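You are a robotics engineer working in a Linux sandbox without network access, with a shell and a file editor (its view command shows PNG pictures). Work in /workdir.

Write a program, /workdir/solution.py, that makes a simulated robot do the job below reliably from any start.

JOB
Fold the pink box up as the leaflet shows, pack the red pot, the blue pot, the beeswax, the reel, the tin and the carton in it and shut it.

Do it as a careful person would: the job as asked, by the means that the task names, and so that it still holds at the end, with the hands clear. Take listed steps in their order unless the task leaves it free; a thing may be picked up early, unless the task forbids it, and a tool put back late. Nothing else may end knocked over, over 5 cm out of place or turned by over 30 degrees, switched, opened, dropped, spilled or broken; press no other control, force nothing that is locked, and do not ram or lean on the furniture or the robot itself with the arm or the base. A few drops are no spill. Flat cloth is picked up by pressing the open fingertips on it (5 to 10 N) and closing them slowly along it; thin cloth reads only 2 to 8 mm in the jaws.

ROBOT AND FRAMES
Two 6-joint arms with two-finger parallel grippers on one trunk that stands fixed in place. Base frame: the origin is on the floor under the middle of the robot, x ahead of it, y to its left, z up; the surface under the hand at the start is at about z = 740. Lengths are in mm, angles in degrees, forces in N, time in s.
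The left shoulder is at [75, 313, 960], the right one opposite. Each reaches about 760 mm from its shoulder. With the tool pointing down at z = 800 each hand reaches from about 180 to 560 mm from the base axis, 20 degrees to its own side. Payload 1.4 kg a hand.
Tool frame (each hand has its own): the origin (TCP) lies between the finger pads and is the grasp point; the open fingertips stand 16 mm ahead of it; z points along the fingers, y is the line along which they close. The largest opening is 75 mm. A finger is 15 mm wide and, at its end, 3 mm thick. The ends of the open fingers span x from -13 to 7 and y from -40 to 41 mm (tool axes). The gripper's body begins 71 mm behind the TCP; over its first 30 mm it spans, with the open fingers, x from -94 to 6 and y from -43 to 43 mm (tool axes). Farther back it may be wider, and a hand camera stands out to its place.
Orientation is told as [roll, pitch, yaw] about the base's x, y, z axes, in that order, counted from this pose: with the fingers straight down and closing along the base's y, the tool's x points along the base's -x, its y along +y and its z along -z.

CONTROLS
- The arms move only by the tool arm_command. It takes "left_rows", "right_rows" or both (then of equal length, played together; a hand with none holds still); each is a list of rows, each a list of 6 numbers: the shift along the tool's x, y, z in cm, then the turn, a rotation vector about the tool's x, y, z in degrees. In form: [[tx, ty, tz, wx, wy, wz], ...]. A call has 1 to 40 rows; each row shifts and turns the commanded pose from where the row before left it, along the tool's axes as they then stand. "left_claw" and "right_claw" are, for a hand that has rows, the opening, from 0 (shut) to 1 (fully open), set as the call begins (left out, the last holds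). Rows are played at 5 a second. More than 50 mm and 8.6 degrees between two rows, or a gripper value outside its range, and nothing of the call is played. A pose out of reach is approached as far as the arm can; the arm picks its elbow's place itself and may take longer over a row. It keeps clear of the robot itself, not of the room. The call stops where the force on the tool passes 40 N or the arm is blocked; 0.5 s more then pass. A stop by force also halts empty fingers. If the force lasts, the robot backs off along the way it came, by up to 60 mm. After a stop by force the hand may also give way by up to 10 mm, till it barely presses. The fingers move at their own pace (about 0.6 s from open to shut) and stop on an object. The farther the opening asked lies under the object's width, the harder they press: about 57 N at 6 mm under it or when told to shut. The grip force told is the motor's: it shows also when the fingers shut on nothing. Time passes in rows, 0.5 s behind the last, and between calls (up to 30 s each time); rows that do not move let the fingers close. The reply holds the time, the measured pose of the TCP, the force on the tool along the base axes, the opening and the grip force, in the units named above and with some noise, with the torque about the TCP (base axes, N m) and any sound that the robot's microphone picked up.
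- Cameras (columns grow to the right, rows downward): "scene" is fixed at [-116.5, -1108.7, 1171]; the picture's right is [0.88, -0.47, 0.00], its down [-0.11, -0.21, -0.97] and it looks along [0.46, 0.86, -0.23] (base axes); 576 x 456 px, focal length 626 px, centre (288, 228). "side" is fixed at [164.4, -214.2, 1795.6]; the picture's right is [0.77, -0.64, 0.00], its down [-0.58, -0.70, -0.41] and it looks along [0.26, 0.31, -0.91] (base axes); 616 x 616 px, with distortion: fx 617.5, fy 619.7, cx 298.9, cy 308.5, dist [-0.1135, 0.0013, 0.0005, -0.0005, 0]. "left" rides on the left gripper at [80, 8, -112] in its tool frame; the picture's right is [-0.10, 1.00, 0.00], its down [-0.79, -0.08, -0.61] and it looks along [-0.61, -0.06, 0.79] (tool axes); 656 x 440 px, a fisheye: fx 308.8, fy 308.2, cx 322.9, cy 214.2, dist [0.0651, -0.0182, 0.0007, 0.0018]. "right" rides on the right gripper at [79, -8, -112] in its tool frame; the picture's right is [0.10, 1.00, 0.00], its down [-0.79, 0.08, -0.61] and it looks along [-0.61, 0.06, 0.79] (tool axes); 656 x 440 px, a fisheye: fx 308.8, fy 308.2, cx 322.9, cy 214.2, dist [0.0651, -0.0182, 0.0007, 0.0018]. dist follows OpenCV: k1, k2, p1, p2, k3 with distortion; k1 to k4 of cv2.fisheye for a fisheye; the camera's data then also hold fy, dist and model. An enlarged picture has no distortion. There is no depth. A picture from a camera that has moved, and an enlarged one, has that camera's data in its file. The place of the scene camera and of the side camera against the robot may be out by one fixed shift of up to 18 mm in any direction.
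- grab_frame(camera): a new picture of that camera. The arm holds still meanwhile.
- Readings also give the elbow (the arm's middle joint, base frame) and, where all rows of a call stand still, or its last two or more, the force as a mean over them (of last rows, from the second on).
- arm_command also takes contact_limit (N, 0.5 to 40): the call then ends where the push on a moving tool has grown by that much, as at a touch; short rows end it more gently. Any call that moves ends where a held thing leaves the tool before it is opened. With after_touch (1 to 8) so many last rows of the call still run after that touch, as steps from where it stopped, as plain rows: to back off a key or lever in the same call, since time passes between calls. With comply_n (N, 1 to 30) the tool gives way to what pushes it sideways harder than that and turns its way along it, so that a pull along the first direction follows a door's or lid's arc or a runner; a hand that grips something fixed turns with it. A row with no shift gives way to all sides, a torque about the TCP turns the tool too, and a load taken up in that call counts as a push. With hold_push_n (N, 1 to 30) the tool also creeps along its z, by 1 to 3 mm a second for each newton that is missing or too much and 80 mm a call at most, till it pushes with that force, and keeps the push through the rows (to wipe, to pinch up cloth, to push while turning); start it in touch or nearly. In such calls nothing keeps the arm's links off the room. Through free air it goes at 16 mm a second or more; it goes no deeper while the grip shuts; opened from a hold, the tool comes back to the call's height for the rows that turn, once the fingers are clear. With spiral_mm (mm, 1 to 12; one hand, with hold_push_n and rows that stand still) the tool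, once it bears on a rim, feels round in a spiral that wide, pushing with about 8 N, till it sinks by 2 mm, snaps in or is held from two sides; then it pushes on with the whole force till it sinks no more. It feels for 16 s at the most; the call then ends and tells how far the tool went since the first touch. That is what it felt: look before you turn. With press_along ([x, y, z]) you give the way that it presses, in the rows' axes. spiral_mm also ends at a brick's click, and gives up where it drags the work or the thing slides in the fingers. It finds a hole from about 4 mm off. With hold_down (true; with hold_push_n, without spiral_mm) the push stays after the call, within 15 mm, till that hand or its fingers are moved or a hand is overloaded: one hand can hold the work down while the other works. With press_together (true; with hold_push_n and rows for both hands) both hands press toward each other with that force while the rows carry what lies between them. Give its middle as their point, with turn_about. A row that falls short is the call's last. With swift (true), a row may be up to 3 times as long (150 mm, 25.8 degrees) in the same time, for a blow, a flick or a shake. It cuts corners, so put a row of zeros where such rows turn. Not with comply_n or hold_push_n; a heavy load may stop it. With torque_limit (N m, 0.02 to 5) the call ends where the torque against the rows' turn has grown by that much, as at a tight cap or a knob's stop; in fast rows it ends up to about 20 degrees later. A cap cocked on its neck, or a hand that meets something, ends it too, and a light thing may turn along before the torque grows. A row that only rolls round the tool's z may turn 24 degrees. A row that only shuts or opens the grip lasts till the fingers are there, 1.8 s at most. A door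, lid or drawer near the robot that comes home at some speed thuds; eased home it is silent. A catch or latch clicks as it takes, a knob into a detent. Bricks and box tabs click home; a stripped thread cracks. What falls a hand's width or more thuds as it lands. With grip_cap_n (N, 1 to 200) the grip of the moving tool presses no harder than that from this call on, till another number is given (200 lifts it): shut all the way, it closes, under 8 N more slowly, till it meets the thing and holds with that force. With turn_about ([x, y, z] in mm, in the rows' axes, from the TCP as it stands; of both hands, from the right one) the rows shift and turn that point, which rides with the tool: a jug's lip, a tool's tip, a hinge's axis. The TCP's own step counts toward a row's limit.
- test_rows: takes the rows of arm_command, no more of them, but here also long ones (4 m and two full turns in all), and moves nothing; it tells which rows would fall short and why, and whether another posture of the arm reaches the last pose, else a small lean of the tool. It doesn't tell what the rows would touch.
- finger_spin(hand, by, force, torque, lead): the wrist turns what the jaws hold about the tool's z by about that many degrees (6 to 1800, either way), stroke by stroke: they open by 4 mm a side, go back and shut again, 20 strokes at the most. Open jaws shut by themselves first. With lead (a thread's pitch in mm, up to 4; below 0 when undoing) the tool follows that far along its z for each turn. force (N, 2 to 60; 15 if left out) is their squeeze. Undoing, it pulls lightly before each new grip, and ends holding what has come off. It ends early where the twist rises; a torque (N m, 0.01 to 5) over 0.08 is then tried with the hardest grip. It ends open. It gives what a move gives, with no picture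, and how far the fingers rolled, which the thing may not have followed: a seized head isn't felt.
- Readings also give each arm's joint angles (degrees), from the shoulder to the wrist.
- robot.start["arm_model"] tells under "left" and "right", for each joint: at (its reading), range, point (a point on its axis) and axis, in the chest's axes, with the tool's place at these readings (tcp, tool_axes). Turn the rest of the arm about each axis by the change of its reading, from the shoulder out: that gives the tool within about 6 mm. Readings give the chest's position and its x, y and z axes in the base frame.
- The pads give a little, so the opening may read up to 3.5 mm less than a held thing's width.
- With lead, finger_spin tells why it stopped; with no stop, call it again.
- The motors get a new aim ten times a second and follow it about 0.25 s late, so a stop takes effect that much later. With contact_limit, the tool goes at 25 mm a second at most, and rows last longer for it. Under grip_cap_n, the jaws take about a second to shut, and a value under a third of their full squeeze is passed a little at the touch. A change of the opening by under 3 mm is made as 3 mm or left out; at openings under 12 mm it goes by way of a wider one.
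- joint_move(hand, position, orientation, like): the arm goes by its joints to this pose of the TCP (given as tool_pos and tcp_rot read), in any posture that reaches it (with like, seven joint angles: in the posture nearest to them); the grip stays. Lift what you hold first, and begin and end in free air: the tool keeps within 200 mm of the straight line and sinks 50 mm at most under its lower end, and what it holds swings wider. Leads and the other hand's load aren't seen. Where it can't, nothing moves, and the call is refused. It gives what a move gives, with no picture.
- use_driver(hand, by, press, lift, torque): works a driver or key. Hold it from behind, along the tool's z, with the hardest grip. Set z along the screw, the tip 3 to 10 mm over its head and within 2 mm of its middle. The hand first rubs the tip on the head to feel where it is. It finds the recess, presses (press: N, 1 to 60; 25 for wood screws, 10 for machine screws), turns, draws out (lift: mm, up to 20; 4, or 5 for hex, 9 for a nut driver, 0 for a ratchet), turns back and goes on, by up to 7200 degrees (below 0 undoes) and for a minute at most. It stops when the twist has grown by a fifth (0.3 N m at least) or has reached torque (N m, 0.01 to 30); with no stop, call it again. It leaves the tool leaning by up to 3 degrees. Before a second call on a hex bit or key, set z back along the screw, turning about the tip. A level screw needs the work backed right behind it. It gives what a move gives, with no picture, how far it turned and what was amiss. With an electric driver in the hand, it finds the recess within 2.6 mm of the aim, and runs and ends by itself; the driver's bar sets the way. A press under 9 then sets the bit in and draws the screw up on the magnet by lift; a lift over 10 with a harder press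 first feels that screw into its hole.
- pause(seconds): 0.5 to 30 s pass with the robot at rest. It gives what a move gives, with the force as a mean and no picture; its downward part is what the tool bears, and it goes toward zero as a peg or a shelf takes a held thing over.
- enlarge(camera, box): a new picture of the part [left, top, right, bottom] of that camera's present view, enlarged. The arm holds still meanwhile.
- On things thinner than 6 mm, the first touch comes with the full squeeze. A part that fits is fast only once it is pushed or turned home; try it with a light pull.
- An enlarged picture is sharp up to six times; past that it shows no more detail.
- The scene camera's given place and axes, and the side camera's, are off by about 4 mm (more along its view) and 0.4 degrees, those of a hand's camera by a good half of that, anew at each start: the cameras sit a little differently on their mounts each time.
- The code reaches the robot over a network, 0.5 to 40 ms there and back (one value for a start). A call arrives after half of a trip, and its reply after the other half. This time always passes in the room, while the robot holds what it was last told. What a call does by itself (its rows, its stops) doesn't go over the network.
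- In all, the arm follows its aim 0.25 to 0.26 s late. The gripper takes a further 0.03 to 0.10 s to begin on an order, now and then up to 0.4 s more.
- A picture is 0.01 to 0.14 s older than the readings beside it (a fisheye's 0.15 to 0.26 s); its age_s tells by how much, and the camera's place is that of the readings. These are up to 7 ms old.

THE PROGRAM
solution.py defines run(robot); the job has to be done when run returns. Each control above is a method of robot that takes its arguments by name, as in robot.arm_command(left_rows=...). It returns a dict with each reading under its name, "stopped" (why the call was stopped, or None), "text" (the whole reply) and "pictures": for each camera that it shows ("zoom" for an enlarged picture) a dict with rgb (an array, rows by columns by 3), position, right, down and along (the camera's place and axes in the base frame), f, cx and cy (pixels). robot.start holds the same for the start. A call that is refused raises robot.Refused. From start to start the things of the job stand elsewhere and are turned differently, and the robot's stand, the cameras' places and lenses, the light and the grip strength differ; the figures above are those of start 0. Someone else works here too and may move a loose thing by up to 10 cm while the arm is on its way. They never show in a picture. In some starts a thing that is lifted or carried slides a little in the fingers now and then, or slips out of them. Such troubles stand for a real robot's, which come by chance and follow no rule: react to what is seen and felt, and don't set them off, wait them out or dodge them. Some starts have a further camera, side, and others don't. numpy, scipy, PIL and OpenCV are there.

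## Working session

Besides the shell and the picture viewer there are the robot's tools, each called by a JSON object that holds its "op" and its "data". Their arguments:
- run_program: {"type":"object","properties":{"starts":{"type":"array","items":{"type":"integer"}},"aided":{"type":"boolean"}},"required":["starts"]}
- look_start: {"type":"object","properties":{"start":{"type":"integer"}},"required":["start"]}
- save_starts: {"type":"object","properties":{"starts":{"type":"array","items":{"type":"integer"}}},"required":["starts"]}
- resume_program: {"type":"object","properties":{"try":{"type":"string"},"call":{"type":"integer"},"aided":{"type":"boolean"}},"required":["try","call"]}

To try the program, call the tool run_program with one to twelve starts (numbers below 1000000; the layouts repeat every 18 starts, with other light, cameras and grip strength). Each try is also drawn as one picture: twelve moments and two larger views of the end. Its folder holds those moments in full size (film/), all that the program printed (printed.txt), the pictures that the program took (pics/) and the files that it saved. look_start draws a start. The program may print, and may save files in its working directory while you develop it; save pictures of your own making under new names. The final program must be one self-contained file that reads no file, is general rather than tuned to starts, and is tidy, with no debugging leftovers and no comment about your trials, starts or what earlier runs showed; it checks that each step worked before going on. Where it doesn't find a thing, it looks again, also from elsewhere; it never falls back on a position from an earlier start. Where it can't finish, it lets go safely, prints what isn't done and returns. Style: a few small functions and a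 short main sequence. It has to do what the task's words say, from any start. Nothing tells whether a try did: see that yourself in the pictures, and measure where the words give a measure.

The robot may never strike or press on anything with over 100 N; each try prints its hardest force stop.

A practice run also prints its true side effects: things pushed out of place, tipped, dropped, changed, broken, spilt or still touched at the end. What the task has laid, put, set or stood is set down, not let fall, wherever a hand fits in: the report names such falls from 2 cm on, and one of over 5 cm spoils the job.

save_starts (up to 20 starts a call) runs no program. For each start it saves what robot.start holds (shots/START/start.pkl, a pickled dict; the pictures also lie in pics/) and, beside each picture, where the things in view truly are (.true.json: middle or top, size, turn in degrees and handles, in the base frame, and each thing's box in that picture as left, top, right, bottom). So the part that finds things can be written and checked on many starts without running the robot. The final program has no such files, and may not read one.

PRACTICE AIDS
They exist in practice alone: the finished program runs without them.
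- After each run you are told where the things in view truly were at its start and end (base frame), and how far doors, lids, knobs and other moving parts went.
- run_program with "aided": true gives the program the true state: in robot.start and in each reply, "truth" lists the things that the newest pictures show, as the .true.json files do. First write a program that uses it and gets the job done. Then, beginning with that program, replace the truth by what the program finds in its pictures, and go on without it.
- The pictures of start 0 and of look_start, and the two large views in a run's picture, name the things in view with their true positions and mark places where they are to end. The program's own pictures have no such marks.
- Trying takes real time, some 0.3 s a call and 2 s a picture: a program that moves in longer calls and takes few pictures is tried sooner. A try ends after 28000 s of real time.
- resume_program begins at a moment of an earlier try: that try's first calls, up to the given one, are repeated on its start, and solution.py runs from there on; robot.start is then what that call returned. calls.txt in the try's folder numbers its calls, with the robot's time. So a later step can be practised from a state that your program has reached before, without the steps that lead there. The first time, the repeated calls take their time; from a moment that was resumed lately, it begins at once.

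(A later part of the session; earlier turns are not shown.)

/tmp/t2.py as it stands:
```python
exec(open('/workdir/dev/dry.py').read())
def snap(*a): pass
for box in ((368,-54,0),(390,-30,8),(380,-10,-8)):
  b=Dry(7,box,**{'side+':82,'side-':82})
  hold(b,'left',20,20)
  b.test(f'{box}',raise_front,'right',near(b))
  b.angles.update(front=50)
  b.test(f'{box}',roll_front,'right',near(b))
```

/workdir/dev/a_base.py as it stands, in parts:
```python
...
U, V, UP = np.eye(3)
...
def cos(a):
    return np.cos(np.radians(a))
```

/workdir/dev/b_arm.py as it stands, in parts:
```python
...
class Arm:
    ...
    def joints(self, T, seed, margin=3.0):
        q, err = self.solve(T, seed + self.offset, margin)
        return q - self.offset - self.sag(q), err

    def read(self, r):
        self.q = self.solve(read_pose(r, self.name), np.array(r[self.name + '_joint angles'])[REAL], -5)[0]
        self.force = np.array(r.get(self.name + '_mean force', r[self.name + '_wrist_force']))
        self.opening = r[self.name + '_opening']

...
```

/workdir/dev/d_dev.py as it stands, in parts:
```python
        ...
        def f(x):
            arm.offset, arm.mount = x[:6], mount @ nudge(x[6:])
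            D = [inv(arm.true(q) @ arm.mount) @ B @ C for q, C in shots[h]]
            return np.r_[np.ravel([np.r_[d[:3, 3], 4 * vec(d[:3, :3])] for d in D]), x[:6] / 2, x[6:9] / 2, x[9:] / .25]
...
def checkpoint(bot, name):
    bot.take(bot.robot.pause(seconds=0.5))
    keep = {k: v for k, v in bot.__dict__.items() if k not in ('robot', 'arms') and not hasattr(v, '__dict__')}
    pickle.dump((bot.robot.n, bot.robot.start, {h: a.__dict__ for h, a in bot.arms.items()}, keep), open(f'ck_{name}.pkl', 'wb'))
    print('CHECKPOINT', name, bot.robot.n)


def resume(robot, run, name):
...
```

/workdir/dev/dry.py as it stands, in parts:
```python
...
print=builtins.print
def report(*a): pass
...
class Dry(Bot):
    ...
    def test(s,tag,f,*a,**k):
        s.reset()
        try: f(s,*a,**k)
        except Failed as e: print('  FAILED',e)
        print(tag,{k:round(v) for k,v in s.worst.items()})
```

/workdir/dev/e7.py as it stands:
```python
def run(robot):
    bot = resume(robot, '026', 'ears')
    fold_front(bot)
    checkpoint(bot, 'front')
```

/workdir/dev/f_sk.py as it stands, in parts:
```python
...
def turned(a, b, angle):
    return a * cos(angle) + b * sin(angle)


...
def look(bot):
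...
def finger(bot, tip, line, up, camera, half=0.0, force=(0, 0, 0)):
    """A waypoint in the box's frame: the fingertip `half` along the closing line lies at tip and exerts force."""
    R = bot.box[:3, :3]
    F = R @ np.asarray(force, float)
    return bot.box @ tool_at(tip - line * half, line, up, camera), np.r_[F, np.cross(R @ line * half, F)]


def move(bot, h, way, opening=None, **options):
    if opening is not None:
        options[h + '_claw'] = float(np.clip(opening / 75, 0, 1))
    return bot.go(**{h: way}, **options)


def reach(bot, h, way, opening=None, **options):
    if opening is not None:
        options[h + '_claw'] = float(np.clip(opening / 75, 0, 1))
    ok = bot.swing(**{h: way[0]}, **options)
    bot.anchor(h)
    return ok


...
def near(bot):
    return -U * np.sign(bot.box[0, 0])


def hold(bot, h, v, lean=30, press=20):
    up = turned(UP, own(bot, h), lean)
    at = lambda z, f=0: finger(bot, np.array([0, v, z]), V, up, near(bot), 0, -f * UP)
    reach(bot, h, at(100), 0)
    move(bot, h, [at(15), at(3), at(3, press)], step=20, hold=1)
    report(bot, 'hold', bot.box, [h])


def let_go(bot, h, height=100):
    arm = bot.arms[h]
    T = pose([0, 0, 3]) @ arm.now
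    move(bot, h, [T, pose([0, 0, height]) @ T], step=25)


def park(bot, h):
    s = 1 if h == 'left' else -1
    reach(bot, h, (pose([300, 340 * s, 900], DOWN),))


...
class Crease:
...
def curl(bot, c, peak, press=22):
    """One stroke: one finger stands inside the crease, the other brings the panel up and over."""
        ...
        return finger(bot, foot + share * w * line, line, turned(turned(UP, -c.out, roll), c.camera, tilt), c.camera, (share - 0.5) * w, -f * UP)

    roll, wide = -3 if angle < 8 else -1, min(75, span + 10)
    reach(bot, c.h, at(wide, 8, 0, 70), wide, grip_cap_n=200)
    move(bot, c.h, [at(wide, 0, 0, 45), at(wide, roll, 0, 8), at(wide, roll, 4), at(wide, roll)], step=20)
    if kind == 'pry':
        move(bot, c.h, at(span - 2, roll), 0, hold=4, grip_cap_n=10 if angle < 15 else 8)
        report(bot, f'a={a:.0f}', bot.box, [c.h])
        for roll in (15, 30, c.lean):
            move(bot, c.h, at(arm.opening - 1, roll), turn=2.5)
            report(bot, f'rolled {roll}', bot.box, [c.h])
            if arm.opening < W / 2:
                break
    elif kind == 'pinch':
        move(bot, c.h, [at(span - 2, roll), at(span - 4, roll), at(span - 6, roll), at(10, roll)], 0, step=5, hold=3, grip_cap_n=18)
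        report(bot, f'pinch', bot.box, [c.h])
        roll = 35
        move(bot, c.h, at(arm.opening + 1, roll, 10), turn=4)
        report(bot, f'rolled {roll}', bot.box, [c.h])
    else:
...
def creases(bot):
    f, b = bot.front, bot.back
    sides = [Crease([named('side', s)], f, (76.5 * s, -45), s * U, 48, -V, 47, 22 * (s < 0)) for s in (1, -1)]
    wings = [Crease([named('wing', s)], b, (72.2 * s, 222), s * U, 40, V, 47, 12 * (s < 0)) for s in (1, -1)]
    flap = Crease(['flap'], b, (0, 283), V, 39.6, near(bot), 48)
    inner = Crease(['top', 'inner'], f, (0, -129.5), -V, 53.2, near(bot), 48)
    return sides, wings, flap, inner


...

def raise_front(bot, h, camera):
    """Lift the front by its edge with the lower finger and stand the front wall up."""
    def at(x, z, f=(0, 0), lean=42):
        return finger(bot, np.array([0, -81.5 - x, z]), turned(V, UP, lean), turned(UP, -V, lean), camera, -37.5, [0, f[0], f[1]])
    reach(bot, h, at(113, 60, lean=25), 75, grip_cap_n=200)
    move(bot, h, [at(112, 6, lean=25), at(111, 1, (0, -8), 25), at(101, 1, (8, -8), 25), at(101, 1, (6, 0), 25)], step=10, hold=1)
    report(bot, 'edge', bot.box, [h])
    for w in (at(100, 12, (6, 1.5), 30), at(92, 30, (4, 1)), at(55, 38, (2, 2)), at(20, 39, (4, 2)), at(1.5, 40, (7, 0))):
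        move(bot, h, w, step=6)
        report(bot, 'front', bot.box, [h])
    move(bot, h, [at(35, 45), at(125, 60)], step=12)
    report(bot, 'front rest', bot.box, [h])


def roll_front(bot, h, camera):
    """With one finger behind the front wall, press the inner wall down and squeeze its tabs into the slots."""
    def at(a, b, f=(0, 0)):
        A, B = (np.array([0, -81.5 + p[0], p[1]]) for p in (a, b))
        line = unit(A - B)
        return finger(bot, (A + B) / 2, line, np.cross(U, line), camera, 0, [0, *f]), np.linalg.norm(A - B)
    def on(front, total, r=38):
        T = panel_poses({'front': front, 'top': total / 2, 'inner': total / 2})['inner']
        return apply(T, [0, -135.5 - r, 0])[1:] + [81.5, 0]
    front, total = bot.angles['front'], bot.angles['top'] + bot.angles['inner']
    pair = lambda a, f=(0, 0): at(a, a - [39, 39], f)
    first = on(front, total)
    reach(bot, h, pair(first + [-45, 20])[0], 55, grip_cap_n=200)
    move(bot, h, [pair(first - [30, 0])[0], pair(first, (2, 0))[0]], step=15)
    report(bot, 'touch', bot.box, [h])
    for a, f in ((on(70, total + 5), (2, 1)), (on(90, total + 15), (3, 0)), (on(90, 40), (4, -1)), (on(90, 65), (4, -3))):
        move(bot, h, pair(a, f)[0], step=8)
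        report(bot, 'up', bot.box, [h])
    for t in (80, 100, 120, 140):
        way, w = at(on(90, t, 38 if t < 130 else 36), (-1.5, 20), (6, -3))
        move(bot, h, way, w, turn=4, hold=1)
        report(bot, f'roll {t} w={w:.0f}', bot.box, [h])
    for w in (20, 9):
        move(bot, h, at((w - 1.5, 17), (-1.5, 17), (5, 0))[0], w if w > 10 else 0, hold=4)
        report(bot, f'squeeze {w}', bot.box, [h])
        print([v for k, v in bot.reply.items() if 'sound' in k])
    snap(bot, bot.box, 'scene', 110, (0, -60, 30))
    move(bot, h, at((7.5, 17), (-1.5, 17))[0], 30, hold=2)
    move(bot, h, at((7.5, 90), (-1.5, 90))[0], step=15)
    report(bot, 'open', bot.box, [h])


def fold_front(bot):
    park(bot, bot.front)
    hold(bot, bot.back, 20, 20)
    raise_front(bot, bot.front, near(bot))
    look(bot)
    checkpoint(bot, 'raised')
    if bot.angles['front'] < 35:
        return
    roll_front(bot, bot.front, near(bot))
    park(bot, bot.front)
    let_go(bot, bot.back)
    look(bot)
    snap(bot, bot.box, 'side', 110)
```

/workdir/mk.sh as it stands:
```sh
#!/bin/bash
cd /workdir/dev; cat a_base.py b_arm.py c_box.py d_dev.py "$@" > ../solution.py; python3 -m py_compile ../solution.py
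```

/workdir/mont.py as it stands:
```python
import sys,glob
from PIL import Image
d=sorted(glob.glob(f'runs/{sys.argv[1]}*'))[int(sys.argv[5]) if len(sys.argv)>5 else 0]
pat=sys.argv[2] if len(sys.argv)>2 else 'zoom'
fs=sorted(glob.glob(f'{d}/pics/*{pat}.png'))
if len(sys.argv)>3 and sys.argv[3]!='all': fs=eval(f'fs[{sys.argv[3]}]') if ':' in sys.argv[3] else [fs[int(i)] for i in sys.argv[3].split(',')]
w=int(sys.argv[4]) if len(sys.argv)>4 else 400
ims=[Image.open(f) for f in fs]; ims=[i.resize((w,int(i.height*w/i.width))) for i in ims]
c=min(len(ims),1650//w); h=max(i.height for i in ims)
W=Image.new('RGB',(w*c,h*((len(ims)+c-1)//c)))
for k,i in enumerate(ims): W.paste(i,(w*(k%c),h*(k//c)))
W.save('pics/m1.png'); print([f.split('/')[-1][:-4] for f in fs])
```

```bash
cd /workdir; cat > /tmp/t3.py <<'E'
exec(open('/workdir/dev/dry.py').read())
for box in ((368,-54,0),(390,-30,8),(380,-10,-8),(400,-70,0)):
  b=Dry(7,box,**{'side+':82,'side-':82})
  for cam in (near(b),-near(b)):
    out=[]
    for lean in (30,42,50,55,60,65):
        T=finger(b, np.array([0,-186,1.]), turned(V,UP,lean), turned(UP,-V,lean), cam, -37.5)[0]
        arm=b.arms['right']
        o=T[:2,3]-arm.points[0][:2]
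        q,e=arm.joints(T,np.array([np.degrees(np.arctan2(o[1],o[0])),45,85,50,90,0]),0)
        out.append((lean,round(e),q.round().astype(int).tolist()))
    print(box,cam,out)
E
./mk.sh f_sk.py e7.py; python3 /tmp/t3.py; tail -40 runs/030_start7/log.txt
```

```text
(368, -54, 0) [-1. -0. -0.] [(30, 0, [0, 36, 113, 30, 60, 0]), (42, 0, [-6, 40, 111, 34, 48, -7]), (50, 0, [-9, 44, 108, 38, 41, -14]), (55, 0, [-11, 47, 106, 42, 36, -19]), (60, 0, [-13, 51, 103, 47, 32, -24]), (65, 0, [-14, 55, 99, 54, 28, -31])]
(368, -54, 0) [1. 0. 0.] [(30, 209, [3, 19, 141, 18, 60, -118]), (42, 242, [-4, 22, 141, 21, 48, -118]), (50, 270, [-9, 25, 139, 26, 41, -118]), (55, 290, [-11, 27, 137, 31, 36, -118]), (60, 313, [-14, 30, 135, 37, 32, -118]), (65, 339, [-16, 32, 132, 45, 29, -118])]
(390, -30, 8) [-1. -0. -0.] [(30, 0, [5, 46, 95, 41, 60, -4]), (42, 0, [0, 50, 91, 46, 48, -11]), (50, 0, [-3, 54, 88, 51, 41, -17]), (55, 0, [-5, 57, 84, 56, 37, -22]), (60, 0, [-6, 61, 81, 62, 33, -27]), (65, 0, [-8, 66, 76, 69, 29, -33])]
(390, -30, 8) [1. 0. 0.] [(30, 228, [7, 27, 127, 27, 60, -118]), (42, 258, [0, 30, 125, 32, 48, -118]), (50, 283, [-3, 33, 123, 37, 41, -118]), (55, 302, [-5, 35, 121, 42, 37, -118]), (60, 323, [-7, 38, 118, 49, 33, -118]), (65, 346, [-9, 40, 115, 56, 30, -118])]
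(380, -10, -8) [-1. -0. -0.] [(30, 0, [7, 32, 122, 17, 61, 17]), (42, 0, [1, 34, 124, 14, 48, 12]), (50, 0, [-3, 36, 124, 13, 40, 8]), (55, 0, [-5, 39, 124, 13, 35, 6]), (60, 0, [-7, 41, 123, 14, 30, 2]), (65, 0, [-9, 44, 122, 16, 25, -2])]
(380, -10, -8) [1. 0. 0.] [(30, 132, [14, 18, 146, 3, 62, -118]), (42, 154, [6, 20, 150, -2, 49, -118]), (50, 171, [1, 23, 151, -5, 41, -118]), (55, 183, [-2, 26, 151, -6, 35, -118]), (60, 197, [-5, 28, 151, -5, 30, -118]), (65, 214, [-7, 31, 150, -3, 25, -118])]
(400, -70, 0) [-1. -0. -0.] [(30, 0, [-2, 42, 103, 37, 60, -3]), (42, 0, [-7, 46, 100, 41, 48, -10]), (50, 0, [-11, 50, 97, 46, 41, -16]), (55, 0, [-12, 53, 94, 50, 37, -21]), (60, 0, [-14, 57, 90, 56, 33, -26]), (65, 0, [-15, 61, 86, 63, 29, -33])]
(400, -70, 0) [1. 0. 0.] [(30, 222, [0, 24, 133, 23, 60, -118]), (42, 254, [-7, 26, 132, 28, 48, -118]), (50, 280, [-11, 29, 130, 33, 41, -118]), (55, 299, [-13, 32, 128, 38, 37, -118]), (60, 321, [-15, 34, 126, 44, 33, -118]), (65, 345, [-17, 37, 123, 52, 30, -118])]
hold l (-6,23,-2) d(-6,3,-5) F(-1,-1,-21) o0 | [367, -53, 741, 0] {'bear-': 80}
edge r (-3,-148,15) d(-3,0,-2) F(1,7,-0) o75 | [367, -52, 741, 0] {'bear-': 80}
front r (-2,-148,36) d(-2,1,6) F(1,6,1) o75 | [367, -52, 741, 0] {'inner': 5, 'top': 5, 'front': 6, 'bear-': 80}
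front r (-0,-129,69) d(-0,16,14) F(2,-2,-1) o75 | [367, -52, 741, 0] {'bear-': 80}
front r (3,-98,78) d(3,11,15) F(-2,1,0) o75 | [367, -52, 741, 0] {'bear-': 80}
front r (0,-58,83) d(0,16,19) F(1,0,0) o75 | [367, -52, 741, 0] {'bear-': 80}
front r (-2,-33,85) d(-2,22,20) F(-1,0,0) o75 | [367, -52, 741, 0] {'bear-': 80}
front rest r (2,-175,89) d(2,3,4) F(3,-3,-0) o75 | [367, -52, 741, 0] {'bear-': 80}
   look t=417 (367.0, -52.0, 741.0, 0.0, 0) fear+=80 side+=82 fear-=79 side-=81 bear+=79 bear-=80
CHECKPOINT raised 276
CHECKPOINT front 277
```

```bash
cd /workdir; python3 - <<'E'
import re
s=open('dev/f_sk.py').read()
a=s.index('def raise_front'); b=s.index('def roll_front')
s=s[:a]+'''def raise_front(bot, h, camera):
    """Slide the lower finger under the front and stand the front wall up."""
    def at(x, z, f=(0, 0), lean=55):
        return finger(bot, np.array([0, -81.5 - x, z]), turned(V, UP, lean), turned(UP, -V, lean), camera, -37.5, [0, f[0], f[1]])
    reach(bot, h, at(116, 60, lean=45), 75, grip_cap_n=200)
    move(bot, h, [at(114, 6), at(112, 1, (0, -7)), at(101, 1, (6, -7)), at(88, 1, (6, -7))], step=10, hold=1)
    report(bot, 'edge', bot.box, [h])
    for w in (at(65, 2, (3, -2)), at(45, 20, (2, 1)), at(28, 30, (3, 2), 50), at(14, 37, (4, 2), 45), at(1.5, 40, (7, 0), 45)):
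        move(bot, h, w, step=8)
        report(bot, 'front', bot.box, [h])
    move(bot, h, [at(35, 45, lean=45), at(125, 60, lean=45)], step=12)
    report(bot, 'front rest', bot.box, [h])


'''+s[b:]
open('dev/f_sk.py','w').write(s)
E
./mk.sh f_sk.py e7.py; python3 /tmp/t2.py
```

```text
(368, -54, 0) {'margin': 16, 'plate': 85, 'hands': 38, 'off': 25, 'rows': 58}
[]
[]
(368, -54, 0) {'margin': 35, 'plate': 87, 'hands': 39, 'off': 28, 'rows': 46}
(390, -30, 8) {'margin': 15, 'plate': 129, 'hands': 38, 'off': 28, 'rows': 58}
[]
[]
(390, -30, 8) {'margin': 25, 'plate': 118, 'hands': 39, 'off': 28, 'rows': 46}
(380, -10, -8) {'margin': 18, 'plate': 56, 'hands': 38, 'off': 28, 'rows': 59}
[]
[]
(380, -10, -8) {'margin': 32, 'plate': 58, 'hands': 39, 'off': 33, 'rows': 46}
```

{"op": "resume_program", "data": {"try": "026_start7", "call": 260, "aided": true}}

```text
start 7: the program ran to its end; ended at 417 s after 17 calls; force stops 0; side effects: kit box is still touched; picture: runs/031_start7/film.png
truly, at the start (base frame, mm): pink box middle [412.0, -73.0, 741.0], turned 14.0 degrees; red pot middle [551.0, 137.0, 751.0], turned 111.0 degrees; pink box inside top [412.0, -72.0, 743.0], turned 14.0 degrees; blue pot middle [646.0, 150.0, 751.0], turned 173.0 degrees; beeswax middle [608.0, -199.0, 749.0], turned 101.0 degrees; reel middle [554.0, 213.0, 750.0], turned -159.0 degrees; tin middle [645.0, -263.0, 749.0], turned -57.0 degrees; carton middle [617.0, -20.0, 750.0], turned -153.0 degrees; teal peg bar middle [436.0, -628.0, 753.0], turned -87.0 degrees; pink box left lid wing middle [275.0, 109.0, 741.0], turned to 0.0 degrees (shut 90.0, open 0.0); pink box lid middle [363.0, 127.0, 741.0], turned to 0.0 degrees (shut 90.0, open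 0.0); pink peg bar middle [486.0, -632.0, 753.0], turned 88.0 degrees; pink box lid flap middle [341.0, 220.0, 741.0], turned to 0.0 degrees (shut 90.0, open 0.0); pink box right lid wing middle [451.0, 152.0, 741.0], turned to 0.0 degrees (shut 90.0, open 0.0); pink box left back ear middle [290.0, 5.0, 741.0], turned to 0.0 degrees (shut 90.0, open 0.0); pink peg bar middle [536.0, -628.0, 753.0], turned -89.0 degrees
truly, at the end (base frame, mm): pink box middle [367.0, -34.0, 741.0], turned 2.0 degrees; red pot middle [551.0, 137.0, 751.0], turned 111.0 degrees; pink box inside top [367.0, -33.0, 743.0], turned 2.0 degrees; blue pot middle [646.0, 150.0, 751.0], turned 173.0 degrees; beeswax middle [608.0, -199.0, 749.0], turned 101.0 degrees; reel middle [554.0, 213.0, 750.0], turned -159.0 degrees; tin middle [645.0, -263.0, 749.0], turned -57.0 degrees; carton middle [617.0, -20.0, 750.0], turned -153.0 degrees; pink box left back ear middle [310.0, 47.0, 769.0], turned to 79.7 degrees (shut 90.0, open 0.0); pink box right back ear middle [418.0, 51.0, 769.0], turned to 79.3 degrees (shut 90.0, open 0.0); pink box back wall middle [364.0, 72.0, 741.0], turned to 0.2 degrees (shut 90.0, open 0.0); pink box left side middle [287.0, -37.0, 765.0], turned to 81.0 degrees (shut 90.0, open 0.0); pink box right side middle [447.0, -32.0, 765.0], turned to 81.5 degrees (shut 90.0, open 0.0); pink box inner wall middle [372.0, -194.0, 743.0], turned to 1.2 degrees (shut 90.0, open 0.0); pink box wall top middle [371.0, -167.0, 742.0], turned to 1.2 degrees (shut 90.0, open 0.0); pink box left front ear middle [318.0, -119.0, 770.0], turned to 79.1 degrees (shut 90.0, open 0.0)
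truly, parts that move: pink box left lid wing turns from 90 (shut) to 0 (open) degrees: 0 at the start, 0 to 0.2 on the way, 0.2 at the end; pink box lid turns from 90 (shut) to 0 (open) degrees: 0 at the start, 0 to 0.1 on the way, 0.1 at the end; pink box lid flap turns from 90 (shut) to 0 (open) degrees: 0 at the start, 0 to 0.1 on the way, 0.1 at the end; pink box right lid wing turns from 90 (shut) to 0 (open) degrees: 0 at the start, 0 to 0 on the way, 0 at the end; pink box left back ear turns from 90 (shut) to 0 (open) degrees: 0 at the start, 0 to 79.9 on the way, 79.7 at the end; pink box left front ear turns from 90 (shut) to 0 (open) degrees: 79.2 at the start, 79.1 to 79.2 on the way, 79.1 at the end; pink box right front ear turns from 90 (shut) to 0 (open) degrees: 80.1 at the start, 80 to 80.1 on the way, 80 at the end; pink box front wall turns from 90 (shut) to 0 (open) degrees: 0 at the start, 0 to 0.1 on the way, -0 at the end
```

```bash
cd /workdir; cat runs/031_start7/log.txt; cat runs/031_start7/printed.txt | tail -5
```

```text
hold l (-6,24,-3) d(-6,4,-6) F(-2,-0,-21) o0 | [367, -53, 741, 0] {'bear-': 80}
edge r (5,-160,28) d(5,-12,-4) F(-1,12,-6) o75 | [367, -51, 741, 0] {'bear-': 80}
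front r (8,-149,28) d(8,-24,-5) F(0,14,-3) o75 | [367, -42, 741, 1] {'bear-': 80}
front r (2,-99,57) d(2,7,6) F(-3,0,1) o75 | [367, -34, 741, 2] {'bear-': 80}
front r (3,-73,77) d(3,12,18) F(-2,1,1) o75 | [367, -34, 741, 2] {'bear-': 80}
front r (1,-53,83) d(1,16,19) F(0,2,1) o75 | [367, -34, 741, 2] {'bear-': 80}
front r (-1,-35,86) d(-1,22,20) F(-0,1,1) o75 | [367, -34, 741, 2] {'bear-': 80}
front rest r (2,-176,91) d(2,4,4) F(3,-1,-0) o75 | [367, -34, 741, 2] {'bear-': 80}
   look t=414 (367.0, -34.0, 741.0, 2.0, 0) top=1 inner=1 fear+=80 side+=82 fear-=79 side-=81 bear+=79 bear-=80
CHECKPOINT raised 276
CHECKPOINT front 277
```

```bash
cd /workdir; python3 - <<'E'
s=open('dev/f_sk.py').read()
s=s.replace("for roll in (15, 30, c.lean):","for roll in np.arange(1, 4) * c.lean / 3:")
s=s.replace("report(bot, f'rolled {roll}', bot.box, [c.h])\n            if","report(bot, f'rolled {roll:.0f}', bot.box, [c.h])\n            if")
s=s.replace("-V, 53.2, near(bot), 48)","-V, 53.2, near(bot), 28)")
s=s.replace("""    hold(bot, bot.back, 20, 20)
""","""    hold(bot, bot.back, 20, 20)
    curl(bot, creases(bot)[3], 0, 16)
    look(bot)
""")
s=s.replace("at(101, 1, (6, -7)), at(88, 1, (6, -7))], step=10","at(101, 1, (2, -5)), at(88, 1, (2, -4))], step=10").replace("at(112, 1, (0, -7))","at(112, 1, (0, -5))").replace("lean=55):","lean=50):")
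open('dev/f_sk.py','w').write(s)
E
./mk.sh f_sk.py e7.py; cat >> /tmp/t2.py <<'E'
  b.angles.update(front=0)
  b.test(f'{box} pry',curl,creases(b)[3],0)
E
python3 /tmp/t2.py
```

```text
(368, -54, 0) {'margin': 16, 'plate': 87, 'hands': 38, 'off': 25, 'rows': 54}
[]
[]
(368, -54, 0) {'margin': 35, 'plate': 87, 'hands': 39, 'off': 28, 'rows': 46}
(368, -54, 0) pry {'margin': 36, 'plate': 74, 'hands': 29, 'off': 55, 'rows': 55}
(390, -30, 8) {'margin': 15, 'plate': 129, 'hands': 38, 'off': 28, 'rows': 54}
[]
[]
(390, -30, 8) {'margin': 25, 'plate': 118, 'hands': 39, 'off': 28, 'rows': 46}
(390, -30, 8) pry {'margin': 30, 'plate': 112, 'hands': 30, 'off': 65, 'rows': 55}
(380, -10, -8) {'margin': 18, 'plate': 58, 'hands': 38, 'off': 28, 'rows': 55}
[]
[]
(380, -10, -8) {'margin': 32, 'plate': 58, 'hands': 39, 'off': 33, 'rows': 46}
(380, -10, -8) pry {'margin': 33, 'plate': 56, 'hands': 31, 'off': 61, 'rows': 55}
```

{"op": "resume_program", "data": {"try": "026_start7", "call": 260, "aided": true}}

```text
start 7: the program ran to its end; ended at 457 s after 53 calls; force stops 0; side effects: none; picture: runs/032_start7/film.png
truly, at the start (base frame, mm): pink box middle [412.0, -73.0, 741.0], turned 14.0 degrees; red pot middle [551.0, 137.0, 751.0], turned 111.0 degrees; pink box inside top [412.0, -72.0, 743.0], turned 14.0 degrees; blue pot middle [646.0, 150.0, 751.0], turned 173.0 degrees; beeswax middle [608.0, -199.0, 749.0], turned 101.0 degrees; reel middle [554.0, 213.0, 750.0], turned -159.0 degrees; tin middle [645.0, -263.0, 749.0], turned -57.0 degrees; carton middle [617.0, -20.0, 750.0], turned -153.0 degrees; teal peg bar middle [436.0, -628.0, 753.0], turned -87.0 degrees; pink box left lid wing middle [275.0, 109.0, 741.0], turned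 to 0.0 degrees (shut 90.0, open 0.0); pink box lid middle [363.0, 127.0, 741.0], turned to 0.0 degrees (shut 90.0, open 0.0); pink peg bar middle [486.0, -632.0, 753.0], turned 88.0 degrees; pink box lid flap middle [341.0, 220.0, 741.0], turned to 0.0 degrees (shut 90.0, open 0.0); pink box right lid wing middle [451.0, 152.0, 741.0], turned to 0.0 degrees (shut 90.0, open 0.0); pink box left back ear middle [290.0, 5.0, 741.0], turned to 0.0 degrees (shut 90.0, open 0.0); pink peg bar middle [536.0, -628.0, 753.0], turned -89.0 degrees
truly, at the end (base frame, mm): pink box middle [367.0, -47.0, 742.0], turned 0.0 degrees; red pot middle [551.0, 137.0, 751.0], turned 111.0 degrees; pink box inside top [367.0, -45.0, 743.0], turned 0.0 degrees; blue pot middle [646.0, 150.0, 751.0], turned 173.0 degrees; beeswax middle [608.0, -199.0, 749.0], turned 101.0 degrees; reel middle [554.0, 213.0, 750.0], turned -159.0 degrees; tin middle [645.0, -263.0, 749.0], turned -57.0 degrees; carton middle [617.0, -20.0, 750.0], turned -153.0 degrees; pink box left back ear middle [305.0, 36.0, 774.0], turned to 79.7 degrees (shut 90.0, open 0.0); pink box right back ear middle [428.0, 36.0, 774.0], turned to 79.3 degrees (shut 90.0, open 0.0); pink box left side middle [281.0, -48.0, 764.0], turned to 66.3 degrees (shut 90.0, open 0.0); pink box right side middle [453.0, -47.0, 764.0], turned to 66.7 degrees (shut 90.0, open 0.0); pink box back wall middle [367.0, 59.0, 742.0], turned to -0.0 degrees (shut 90.0, open 0.0); pink box left front ear middle [308.0, -126.0, 775.0], turned to 88.3 degrees (shut 90.0, open 0.0); pink box right front ear middle [427.0, -126.0, 775.0], turned to 87.9 degrees (shut 90.0, open 0.0); pink box wall top middle [368.0, -152.0, 787.0], turned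 to -3.3 degrees (shut 90.0, open 0.0)
truly, parts that move: pink box left lid wing turns from 90 (shut) to 0 (open) degrees: 0 at the start, 0 to 0.2 on the way, 0.2 at the end; pink box lid turns from 90 (shut) to 0 (open) degrees: 0 at the start, 0 to 0.1 on the way, 0.1 at the end; pink box lid flap turns from 90 (shut) to 0 (open) degrees: 0 at the start, 0 to 0.1 on the way, 0.1 at the end; pink box right lid wing turns from 90 (shut) to 0 (open) degrees: 0 at the start, 0 to 0 on the way, 0 at the end; pink box left back ear turns from 90 (shut) to 0 (open) degrees: 0 at the start, 0 to 79.9 on the way, 79.7 at the end; pink box left front ear turns from 90 (shut) to 0 (open) degrees: 79.2 at the start, 79.2 to 150.8 on the way, 88.3 at the end; pink box right front ear turns from 90 (shut) to 0 (open) degrees: 80.1 at the start, 77 to 150.9 on the way, 87.9 at the end; pink box front wall turns from 90 (shut) to 0 (open) degrees: 0 at the start, -0.1 to 112 on the way, 63.2 at the end
```

```bash
cd /workdir; cat runs/032_start7/log.txt; cat runs/032_start7/printed.txt | tail -5
```

```text
hold l (-6,24,-2) d(-6,4,-5) F(-2,-0,-21) o0 | [367, -53, 741, 0] {'bear-': 80}
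a=7 r (-3,-155,-2) d(-3,-3,-4) F(1,1,-13) o60 | [367, -53, 741, 0] {'bear-': 80}
rolled 9 r (-3,-152,5) d(-3,-1,-3) F(3,2,-13) o60 | [367, -53, 741, 0] {'inner': 8, 'top': 8, 'bear-': 80}
rolled 19 r (-4,-154,8) d(-4,-4,-4) F(2,3,-14) o50 | [367, -53, 741, 0] {'inner': 12, 'top': 13, 'bear-': 80}
rolled 28 r (-5,-154,12) d(-5,-10,-3) F(4,4,-12) o42 | [367, -53, 741, 0] {'inner': 24, 'top': 11, 'bear-': 80}
   look t=415 (367.0, -53.0, 741.0, 0.0, 0) inner=8 fear+=80 side+=82 fear-=79 side-=81 bear+=79 bear-=80
edge r (4,-151,27) d(4,-6,-3) F(-3,5,-2) o75 | [367, -53, 741, 0] {'front': 2}
front r (5,-140,26) d(5,-18,-4) F(-1,12,-2) o75 | [367, -53, 741, 0] {'inner': 15, 'top': 5, 'fear+': 77}
front r (2,-107,49) d(2,-4,-0) F(-3,4,2) o75 | [368, -50, 741, 1] {'inner': 12, 'top': 6, 'front': 24, 'fear+': 77}
front r (3,-86,66) d(3,-1,7) F(-3,6,1) o75 | [368, -50, 741, 1] {'front': 53}
front r (2,-60,76) d(2,9,12) F(1,3,2) o75 | [368, -50, 741, 1] {'front': 84, 'fear-': 88, 'fear+': 88}
front r (2,-51,76) d(2,5,10) F(-2,7,1) o75 | [368, -50, 741, 1] {'front': 93, 'fear-': 108, 'fear+': 107}
front rest r (2,-176,91) d(2,4,4) F(2,-3,-1) o75 | [368, -50, 741, 1] {'side-': 78, 'side+': 78, 'front': 45}
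   look t=430 (368.0, -50.0, 741.0, 1.0, 0) front=45 top=1 inner=9 fear+=80 side+=78 fear-=79 side-=78 bear+=79 bear-=80
CHECKPOINT raised 289
touch r (2,-155,65) d(2,7,14) F(0,1,-2) o55 | [368, -50, 741, 1] {'inner': 11, 'front': 54}
up r (2,-114,83) d(2,9,13) F(-3,1,1) o55 | [368, -50, 741, 1] {'front': 51}
up r (1,-78,81) d(1,7,10) F(-3,3,1) o55 | [367, -50, 741, 1] {'front': 78, 'fear+': 86, 'fear-': 86}
up r (1,-69,74) d(1,7,8) F(-0,2,-3) o55 | [367, -50, 741, 1] {'front': 86, 'fear-': 88, 'fear+': 89}
up r (1,-59,73) d(1,5,20) F(-1,7,-13) o55 | [367, -50, 741, 1] {'front': 96, 'fear+': 125, 'fear-': 122}
roll 80 w=60 r (1,-50,72) d(1,12,31) F(2,7,-15) o59 | [367, -50, 741, 1] {'top': 6, 'front': 105, 'side-': 70, 'side+': 70}
roll 100 w=52 r (2,-48,61) d(2,13,27) F(-0,6,-9) o52 | [367, -50, 741, 1] {'front': 107, 'fear+': 150, 'fear-': 150}
   stop: stopped in row 4 (right hand): the held thing left the tool; the commanded pose is now the measured one []
roll 120 w=43 r (2,-49,57) d(0,0,0) F(-0,3,-4) o43 | [367, -49, 741, 1] {'inner': 5, 'top': 0, 'front': 106, 'fear+': 141, 'fear-': 141}
roll 140 w=32 r (1,-47,48) d(1,21,25) F(3,5,-16) o32 | [367, -48, 741, 0] {'inner': 4, 'top': -2, 'front': 110, 'fear+': 151, 'fear-': 151, 'side-': 61}
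squeeze 20 r (1,-51,44) d(1,22,27) F(3,4,-14) o20 | [367, -47, 741, 0] {'inner': 0, 'top': -4, 'front': 111, 'fear+': 150, 'fear-': 150, 'side-': 58}
[]
squeeze 9 r (1,-59,44) d(2,20,27) F(-2,1,-14) o2 | [367, -47, 741, 0] {'top': -19, 'inner': -7, 'front': 112, 'fear+': 151, 'fear-': 151, 'side-': 57}
[]
open r (-1,-78,87) d(-1,1,-3) F(-0,-0,2) o30 | [367, -47, 741, 0] {'inner': 2, 'top': -2, 'front': 84, 'side-': 66, 'fear-': 88}
   look t=456 (367.0, -47.0, 742.0, 0.0, 0) front=45 top=-3 inner=9 fear+=88 side+=67 fear-=88 side-=66 bear+=79 bear-=80
CHECKPOINT front 313
```

```bash
cd /workdir; python3 - <<'E'
s=open('dev/f_sk.py').read()
s=s.replace("for w in (at(65, 2, (3, -2)), at(45, 20, (2, 1)), at(28, 30, (3, 2), 50), at(14, 37, (4, 2), 45), at(1.5, 40, (7, 0), 45)):",
"for w in (at(84, 25, (1, 1)), at(60, 35, (1, 1)), at(32, 37, (1.5, 1.5), 45), at(10, 40, (3, 1), 45)):")
s=s.replace("at(88, 1, (2, -4))]","at(90, 1, (2, -4))]")
s=s.replace("def on(front, total, r=38):","def on(front, total, r=32):")
s=s.replace("pair(first, (2, 0))[0]], step=15)","pair(first)[0]], step=15)")
s=s.replace("((on(70, total + 5), (2, 1)), (on(90, total + 15), (3, 0)), (on(90, 40), (4, -1)), (on(90, 65), (4, -3)))",
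"((on(65, total + 8), (1, 0.5)), (on(85, total + 18), (2, -0.5)), (on(88, 45), (2, -1.5)), (on(88, 70), (1.5, -3)))")
s=s.replace("for t in (80, 100, 120, 140):","for t, f in ((90, (0, -4)), (110, (0, -4)), (130, (1, -3)), (150, (2, -2))):")
s=s.replace("at(on(90, t, 38 if t < 130 else 36), (-1.5, 20), (6, -3))","at(on(90, t, 34), (-1.5, 20), f)")
s=s.replace("(-1.5, 17), (5, 0))[0]","(-1.5, 17), (2, -1))[0]")
open('dev/f_sk.py','w').write(s)
E
cat > dev/e7.py <<'E'
def run(robot):
    bot = resume(robot, '032', 'raised')
    roll_front(bot, bot.front, near(bot))
    park(bot, bot.front)
    let_go(bot, bot.back)
    look(bot)
    snap(bot, bot.box, 'side', 110)
    checkpoint(bot, 'front')
E
./mk.sh f_sk.py e7.py
```

```text
(no output)
```

{"op": "resume_program", "data": {"try": "032_start7", "call": 289, "aided": true}}

```text
start 7: the program ran to its end; ended at 457 s after 23 calls; force stops 0; side effects: none; picture: runs/033_start7/film.png
truly, at the start (base frame, mm): pink box middle [412.0, -73.0, 741.0], turned 14.0 degrees; red pot middle [551.0, 137.0, 751.0], turned 111.0 degrees; pink box inside top [412.0, -72.0, 743.0], turned 14.0 degrees; blue pot middle [646.0, 150.0, 751.0], turned 173.0 degrees; beeswax middle [608.0, -199.0, 749.0], turned 101.0 degrees; reel middle [554.0, 213.0, 750.0], turned -159.0 degrees; tin middle [645.0, -263.0, 749.0], turned -57.0 degrees; carton middle [617.0, -20.0, 750.0], turned -153.0 degrees; teal peg bar middle [436.0, -628.0, 753.0], turned -87.0 degrees; pink box left lid wing middle [275.0, 109.0, 741.0], turned to 0.0 degrees (shut 90.0, open 0.0); pink box lid middle [363.0, 127.0, 741.0], turned to 0.0 degrees (shut 90.0, open 0.0); pink peg bar middle [486.0, -632.0, 753.0], turned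 88.0 degrees; pink box lid flap middle [341.0, 220.0, 741.0], turned to 0.0 degrees (shut 90.0, open 0.0); pink box right lid wing middle [451.0, 152.0, 741.0], turned to 0.0 degrees (shut 90.0, open 0.0); pink box left back ear middle [290.0, 5.0, 741.0], turned to 0.0 degrees (shut 90.0, open 0.0); pink peg bar middle [536.0, -628.0, 753.0], turned -89.0 degrees
truly, at the end (base frame, mm): pink box middle [367.0, -50.0, 741.0], turned 1.0 degrees; red pot middle [551.0, 137.0, 751.0], turned 111.0 degrees; pink box inside top [367.0, -48.0, 743.0], turned 1.0 degrees; blue pot middle [646.0, 150.0, 751.0], turned 173.0 degrees; beeswax middle [608.0, -199.0, 749.0], turned 101.0 degrees; reel middle [554.0, 213.0, 750.0], turned -159.0 degrees; tin middle [645.0, -263.0, 749.0], turned -57.0 degrees; carton middle [617.0, -20.0, 750.0], turned -153.0 degrees; pink box left back ear middle [313.0, 32.0, 769.0], turned to 79.9 degrees (shut 90.0, open 0.0); pink box right back ear middle [420.0, 34.0, 769.0], turned to 79.4 degrees (shut 90.0, open 0.0); pink box left side middle [288.0, -51.0, 765.0], turned to 82.4 degrees (shut 90.0, open 0.0); pink box right side middle [447.0, -49.0, 765.0], turned to 82.4 degrees (shut 90.0, open 0.0); pink box back wall middle [366.0, 56.0, 742.0], turned to 0.1 degrees (shut 90.0, open 0.0); pink box inner wall middle [369.0, -153.0, 808.0], turned to 41.5 degrees (shut 90.0, open 0.0); pink box left front ear middle [317.0, -133.0, 769.0], turned to 81.7 degrees (shut 90.0, open 0.0); pink box right front ear middle [419.0, -132.0, 769.0], turned to 81.7 degrees (shut 90.0, open 0.0)
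truly, parts that move: pink box left lid wing turns from 90 (shut) to 0 (open) degrees: 0 at the start, 0 to 0.2 on the way, 0.2 at the end; pink box lid turns from 90 (shut) to 0 (open) degrees: 0 at the start, 0 to 0.1 on the way, 0.1 at the end; pink box lid flap turns from 90 (shut) to 0 (open) degrees: 0 at the start, 0 to 0.1 on the way, 0.1 at the end; pink box right lid wing turns from 90 (shut) to 0 (open) degrees: 0 at the start, 0 to 0 on the way, 0 at the end; pink box left back ear turns from 90 (shut) to 0 (open) degrees: 0 at the start, 0 to 79.9 on the way, 79.9 at the end; pink box left front ear turns from 90 (shut) to 0 (open) degrees: 79.2 at the start, 79.2 to 108.3 on the way, 81.7 at the end; pink box right front ear turns from 90 (shut) to 0 (open) degrees: 80.1 at the start, 77 to 108.5 on the way, 81.7 at the end; pink box front wall turns from 90 (shut) to 0 (open) degrees: 0 at the start, -0.1 to 93.4 on the way, 52.6 at the end
```

```bash
cd /workdir; cat runs/033_start7/log.txt; python3 mont.py 033
```

```text
touch r (3,-158,51) d(3,1,5) F(-3,2,1) o55 | [368, -50, 741, 1] {'front': 53}
up r (2,-126,68) d(2,3,5) F(-3,3,1) o55 | [368, -50, 741, 1] {'front': 74}
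up r (1,-89,72) d(1,4,6) F(-2,2,0) o55 | [367, -50, 741, 1] {'inner': 15, 'top': 7, 'front': 91, 'fear-': 92, 'fear+': 92}
up r (1,-78,66) d(1,2,6) F(1,2,-4) o55 | [367, -50, 741, 1] {'inner': 22, 'top': 13, 'front': 92, 'fear-': 99, 'fear+': 99}
up r (1,-66,55) d(1,4,7) F(0,1,-5) o55 | [367, -50, 741, 1] {'top': 27, 'inner': 24, 'front': 93, 'fear-': 104, 'fear+': 105}
roll 90 w=53 r (0,-65,45) d(0,-1,7) F(2,4,-8) o53 | [367, -50, 741, 1] {'top': 40, 'inner': 27, 'front': 93, 'fear-': 105, 'fear+': 105}
roll 110 w=45 r (0,-67,46) d(0,-4,14) F(2,4,-8) o45 | [367, -50, 741, 1] {'top': 40, 'inner': 38, 'front': 93, 'fear-': 107, 'fear+': 107}
roll 130 w=36 r (-0,-66,47) d(-0,1,21) F(2,6,-12) o36 | [367, -50, 741, 1] {'top': 37, 'inner': 49, 'front': 93, 'fear-': 108, 'fear+': 108}
roll 150 w=26 r (-1,-66,49) d(-1,5,28) F(3,6,-15) o27 | [367, -50, 741, 1] {'top': 26, 'inner': 67, 'front': 93, 'fear-': 106, 'fear+': 107}
squeeze 20 r (-1,-67,50) d(-1,6,33) F(3,5,-16) o23 | [367, -50, 741, 1] {'top': 20, 'inner': 78, 'front': 92, 'fear-': 104, 'fear+': 105}
[]
squeeze 9 r (1,-72,53) d(1,7,36) F(-1,1,-17) o0 | [368, -50, 741, 1] {'top': 39, 'inner': 55, 'front': 92, 'fear+': 106, 'fear-': 106}
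[]
open r (3,-79,96) d(3,-1,6) F(2,0,2) o30 | [368, -50, 741, 1] {'inner': 42, 'top': 20, 'side-': 82, 'side+': 82, 'front': 53}
   look t=456 (367.0, -50.0, 741.0, 1.0, 0) front=45 top=1 inner=42 fear+=82 side+=82 fear-=82 side-=82 bear+=79 bear-=80
CHECKPOINT front 312
['349_zoom', '359_zoom']
```

View /workdir/pics/m1.png

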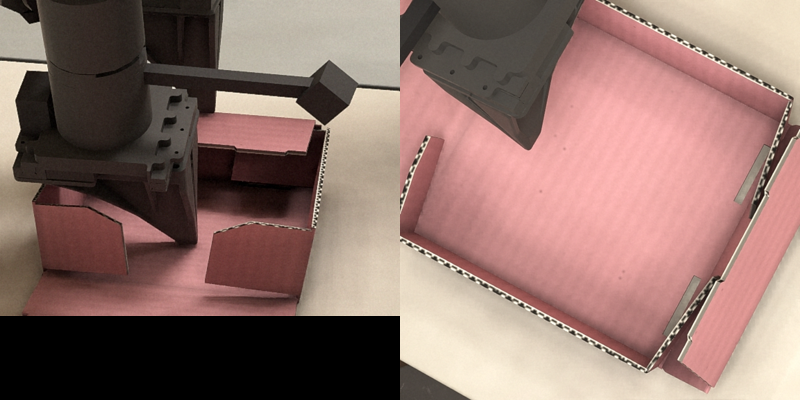

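```bash
cd /workdir; python3 - <<'E'
s=open('dev/f_sk.py').read()
s=s.replace("def on(front, total, r=32):","def on(front, total, r=35):")
s=s.replace("((on(65, total + 8), (1, 0.5)), (on(85, total + 18), (2, -0.5)), (on(88, 45), (2, -1.5)), (on(88, 70), (1.5, -3)))",
"((on(65, total + 8), (0.5, 0)), (on(83, total + 18), (1.5, -0.5)), (on(83, 45), (1, -2)), (on(80, 70), (0, -4)))")
s=s.replace("for t, f in ((90, (0, -4)), (110, (0, -4)), (130, (1, -3)), (150, (2, -2))):","for a, t, f in ((78, 90, (-1, -5)), (78, 110, (-1, -5)), (80, 130, (0, -5)), (84, 150, (1, -4))):")
s=s.replace("at(on(90, t, 34), (-1.5, 20), f)","at(on(a, t, 35), (-1.5 - 20 * cos(a), 20), f)")
s=s.replace("(-1.5, 17), (2, -1))[0]","(-1.5, 17), (1, -3))[0]")
open('dev/f_sk.py','w').write(s)
E
./mk.sh f_sk.py e7.py
```

```text
(no output)
```

{"op": "resume_program", "data": {"try": "032_start7", "call": 289, "aided": true}}

```text
start 7: the program ran to its end; ended at 458 s after 23 calls; force stops 0; side effects: none; picture: runs/034_start7/film.png
truly, at the start (base frame, mm): pink box middle [412.0, -73.0, 741.0], turned 14.0 degrees; red pot middle [551.0, 137.0, 751.0], turned 111.0 degrees; pink box inside top [412.0, -72.0, 743.0], turned 14.0 degrees; blue pot middle [646.0, 150.0, 751.0], turned 173.0 degrees; beeswax middle [608.0, -199.0, 749.0], turned 101.0 degrees; reel middle [554.0, 213.0, 750.0], turned -159.0 degrees; tin middle [645.0, -263.0, 749.0], turned -57.0 degrees; carton middle [617.0, -20.0, 750.0], turned -153.0 degrees; teal peg bar middle [436.0, -628.0, 753.0], turned -87.0 degrees; pink box left lid wing middle [275.0, 109.0, 741.0], turned to 0.0 degrees (shut 90.0, open 0.0); pink box lid middle [363.0, 127.0, 741.0], turned to 0.0 degrees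 (shut 90.0, open 0.0); pink peg bar middle [486.0, -632.0, 753.0], turned 88.0 degrees; pink box lid flap middle [341.0, 220.0, 741.0], turned to 0.0 degrees (shut 90.0, open 0.0); pink box right lid wing middle [451.0, 152.0, 741.0], turned to 0.0 degrees (shut 90.0, open 0.0); pink box left back ear middle [290.0, 5.0, 741.0], turned to 0.0 degrees (shut 90.0, open 0.0); pink peg bar middle [536.0, -628.0, 753.0], turned -89.0 degrees
truly, at the end (base frame, mm): pink box middle [367.0, -50.0, 741.0], turned 1.0 degrees; red pot middle [551.0, 137.0, 751.0], turned 111.0 degrees; pink box inside top [367.0, -48.0, 743.0], turned 1.0 degrees; blue pot middle [646.0, 150.0, 751.0], turned 173.0 degrees; beeswax middle [608.0, -199.0, 749.0], turned 101.0 degrees; reel middle [554.0, 213.0, 750.0], turned -159.0 degrees; tin middle [645.0, -263.0, 749.0], turned -57.0 degrees; carton middle [617.0, -20.0, 750.0], turned -153.0 degrees; pink box left back ear middle [313.0, 32.0, 769.0], turned to 79.9 degrees (shut 90.0, open 0.0); pink box right back ear middle [419.0, 34.0, 768.0], turned to 79.4 degrees (shut 90.0, open 0.0); pink box left side middle [288.0, -51.0, 765.0], turned to 82.9 degrees (shut 90.0, open 0.0); pink box right side middle [447.0, -49.0, 766.0], turned to 83.2 degrees (shut 90.0, open 0.0); pink box back wall middle [366.0, 56.0, 742.0], turned to 0.1 degrees (shut 90.0, open 0.0); pink box inner wall middle [369.0, -154.0, 805.0], turned to 58.6 degrees (shut 90.0, open 0.0); pink box left front ear middle [317.0, -133.0, 769.0], turned to 81.6 degrees (shut 90.0, open 0.0); pink box right front ear middle [419.0, -132.0, 769.0], turned to 81.8 degrees (shut 90.0, open 0.0)
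truly, parts that move: pink box left lid wing turns from 90 (shut) to 0 (open) degrees: 0 at the start, 0 to 0 on the way, 0 at the end; pink box lid turns from 90 (shut) to 0 (open) degrees: 0 at the start, 0 to 0 on the way, 0 at the end; pink box lid flap turns from 90 (shut) to 0 (open) degrees: 0 at the start, 0 to 0 on the way, 0 at the end; pink box right lid wing turns from 90 (shut) to 0 (open) degrees: 0 at the start, 0 to 0 on the way, 0 at the end; pink box left back ear turns from 90 (shut) to 0 (open) degrees: 0 at the start, 0 to 79.9 on the way, 79.9 at the end; pink box inner wall turns from 90 (shut) to 0 (open) degrees: 8.6 at the start, 8.6 to 113.8 on the way, 58.6 at the end; pink box back wall turns from 90 (shut) to 0 (open) degrees: 0.2 at the start, 0.1 to 0.2 on the way, 0.1 at the end; pink box right back ear turns from 90 (shut) to 0 (open) degrees: 79.4 at the start, 79.4 to 79.4 on the way, 79.4 at the end
```

```bash
cd /workdir; cat runs/034_start7/log.txt; python3 mont.py 034
```

```text
touch r (3,-159,52) d(3,1,4) F(-2,1,1) o55 | [368, -50, 741, 1] {'front': 53}
up r (3,-128,70) d(3,1,4) F(-2,2,0) o55 | [368, -50, 741, 1] {'front': 73}
up r (2,-92,75) d(2,3,6) F(-3,1,0) o55 | [367, -50, 741, 1] {'inner': 13, 'top': 5, 'front': 91, 'fear+': 91, 'fear-': 91}
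up r (2,-84,68) d(2,1,4) F(0,2,-4) o55 | [367, -50, 741, 1] {'inner': 19, 'top': 11, 'front': 91, 'fear+': 92, 'fear-': 92}
up r (1,-76,57) d(1,1,4) F(2,0,-6) o55 | [367, -50, 741, 1] {'top': 20, 'inner': 24, 'front': 92, 'fear+': 96, 'fear-': 95}
roll 90 w=54 r (2,-71,46) d(2,0,5) F(1,0,-7) o53 | [367, -50, 741, 1] {'top': 25, 'inner': 34, 'front': 92, 'fear+': 96, 'fear-': 96}
roll 110 w=45 r (1,-73,44) d(1,-3,9) F(1,2,-6) o46 | [367, -50, 741, 1] {'top': 20, 'inner': 56, 'front': 91, 'fear+': 95, 'fear-': 94}
roll 130 w=36 r (1,-71,44) d(1,-1,16) F(2,4,-9) o36 | [367, -50, 741, 1] {'top': 21, 'inner': 72, 'front': 91, 'fear+': 94, 'fear-': 94}
roll 150 w=26 r (0,-69,45) d(0,3,23) F(2,5,-14) o26 | [367, -50, 741, 1] {'top': 16, 'inner': 90, 'front': 91, 'fear+': 92, 'fear-': 92}
squeeze 20 r (0,-70,44) d(0,3,27) F(2,4,-15) o23 | [367, -50, 741, 1] {'top': 13, 'inner': 102, 'front': 91, 'fear+': 91, 'fear-': 91}
[]
squeeze 9 r (0,-73,44) d(0,5,27) F(-2,2,-15) o17 | [367, -50, 741, 1] {'top': 8, 'inner': 114, 'front': 90, 'fear+': 90, 'fear-': 90}
[]
open r (3,-79,95) d(3,0,5) F(2,1,2) o30 | [367, -50, 741, 1] {'inner': 59, 'top': 10, 'side-': 83, 'side+': 83, 'front': 51}
   look t=457 (367.0, -50.0, 741.0, 1.0, 0) front=45 top=1 inner=59 fear+=82 side+=83 fear-=82 side-=83 bear+=79 bear-=80
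CHECKPOINT front 312
['349_zoom', '359_zoom']
```

```bash
cd /workdir; ls runs/034_start7; ls runs/034_start7/film runs/034_start7/pics | tail -30; tail -5 runs/034_start7/calls.txt | cut -c1-300; cat runs/034_start7/printed.txt | tail
```

```text
calls.txt
ck_front.pkl
film
film.png
log.txt
pics
printed.txt
solution.py
runs/034_start7/film:
00_430s.png
01_430s.png
02_453s.png
03_453s.png
04_453s.png
05_453s.png
06_457s.png
07_457s.png
08_457s.png
09_457s.png
10_458s.png
11_458s.png

runs/034_start7/pics:
349_zoom.json
349_zoom.png
355_left.json
355_left.png
356_right.json
356_right.png
357_scene.json
357_scene.png
358_side.json
358_side.png
359_zoom.json
359_zoom.png
308 457.3 s grab_frame
309 457.3 s grab_frame
310 457.3 s grab_frame
311 457.4 s enlarge
312 458.4 s pause
```

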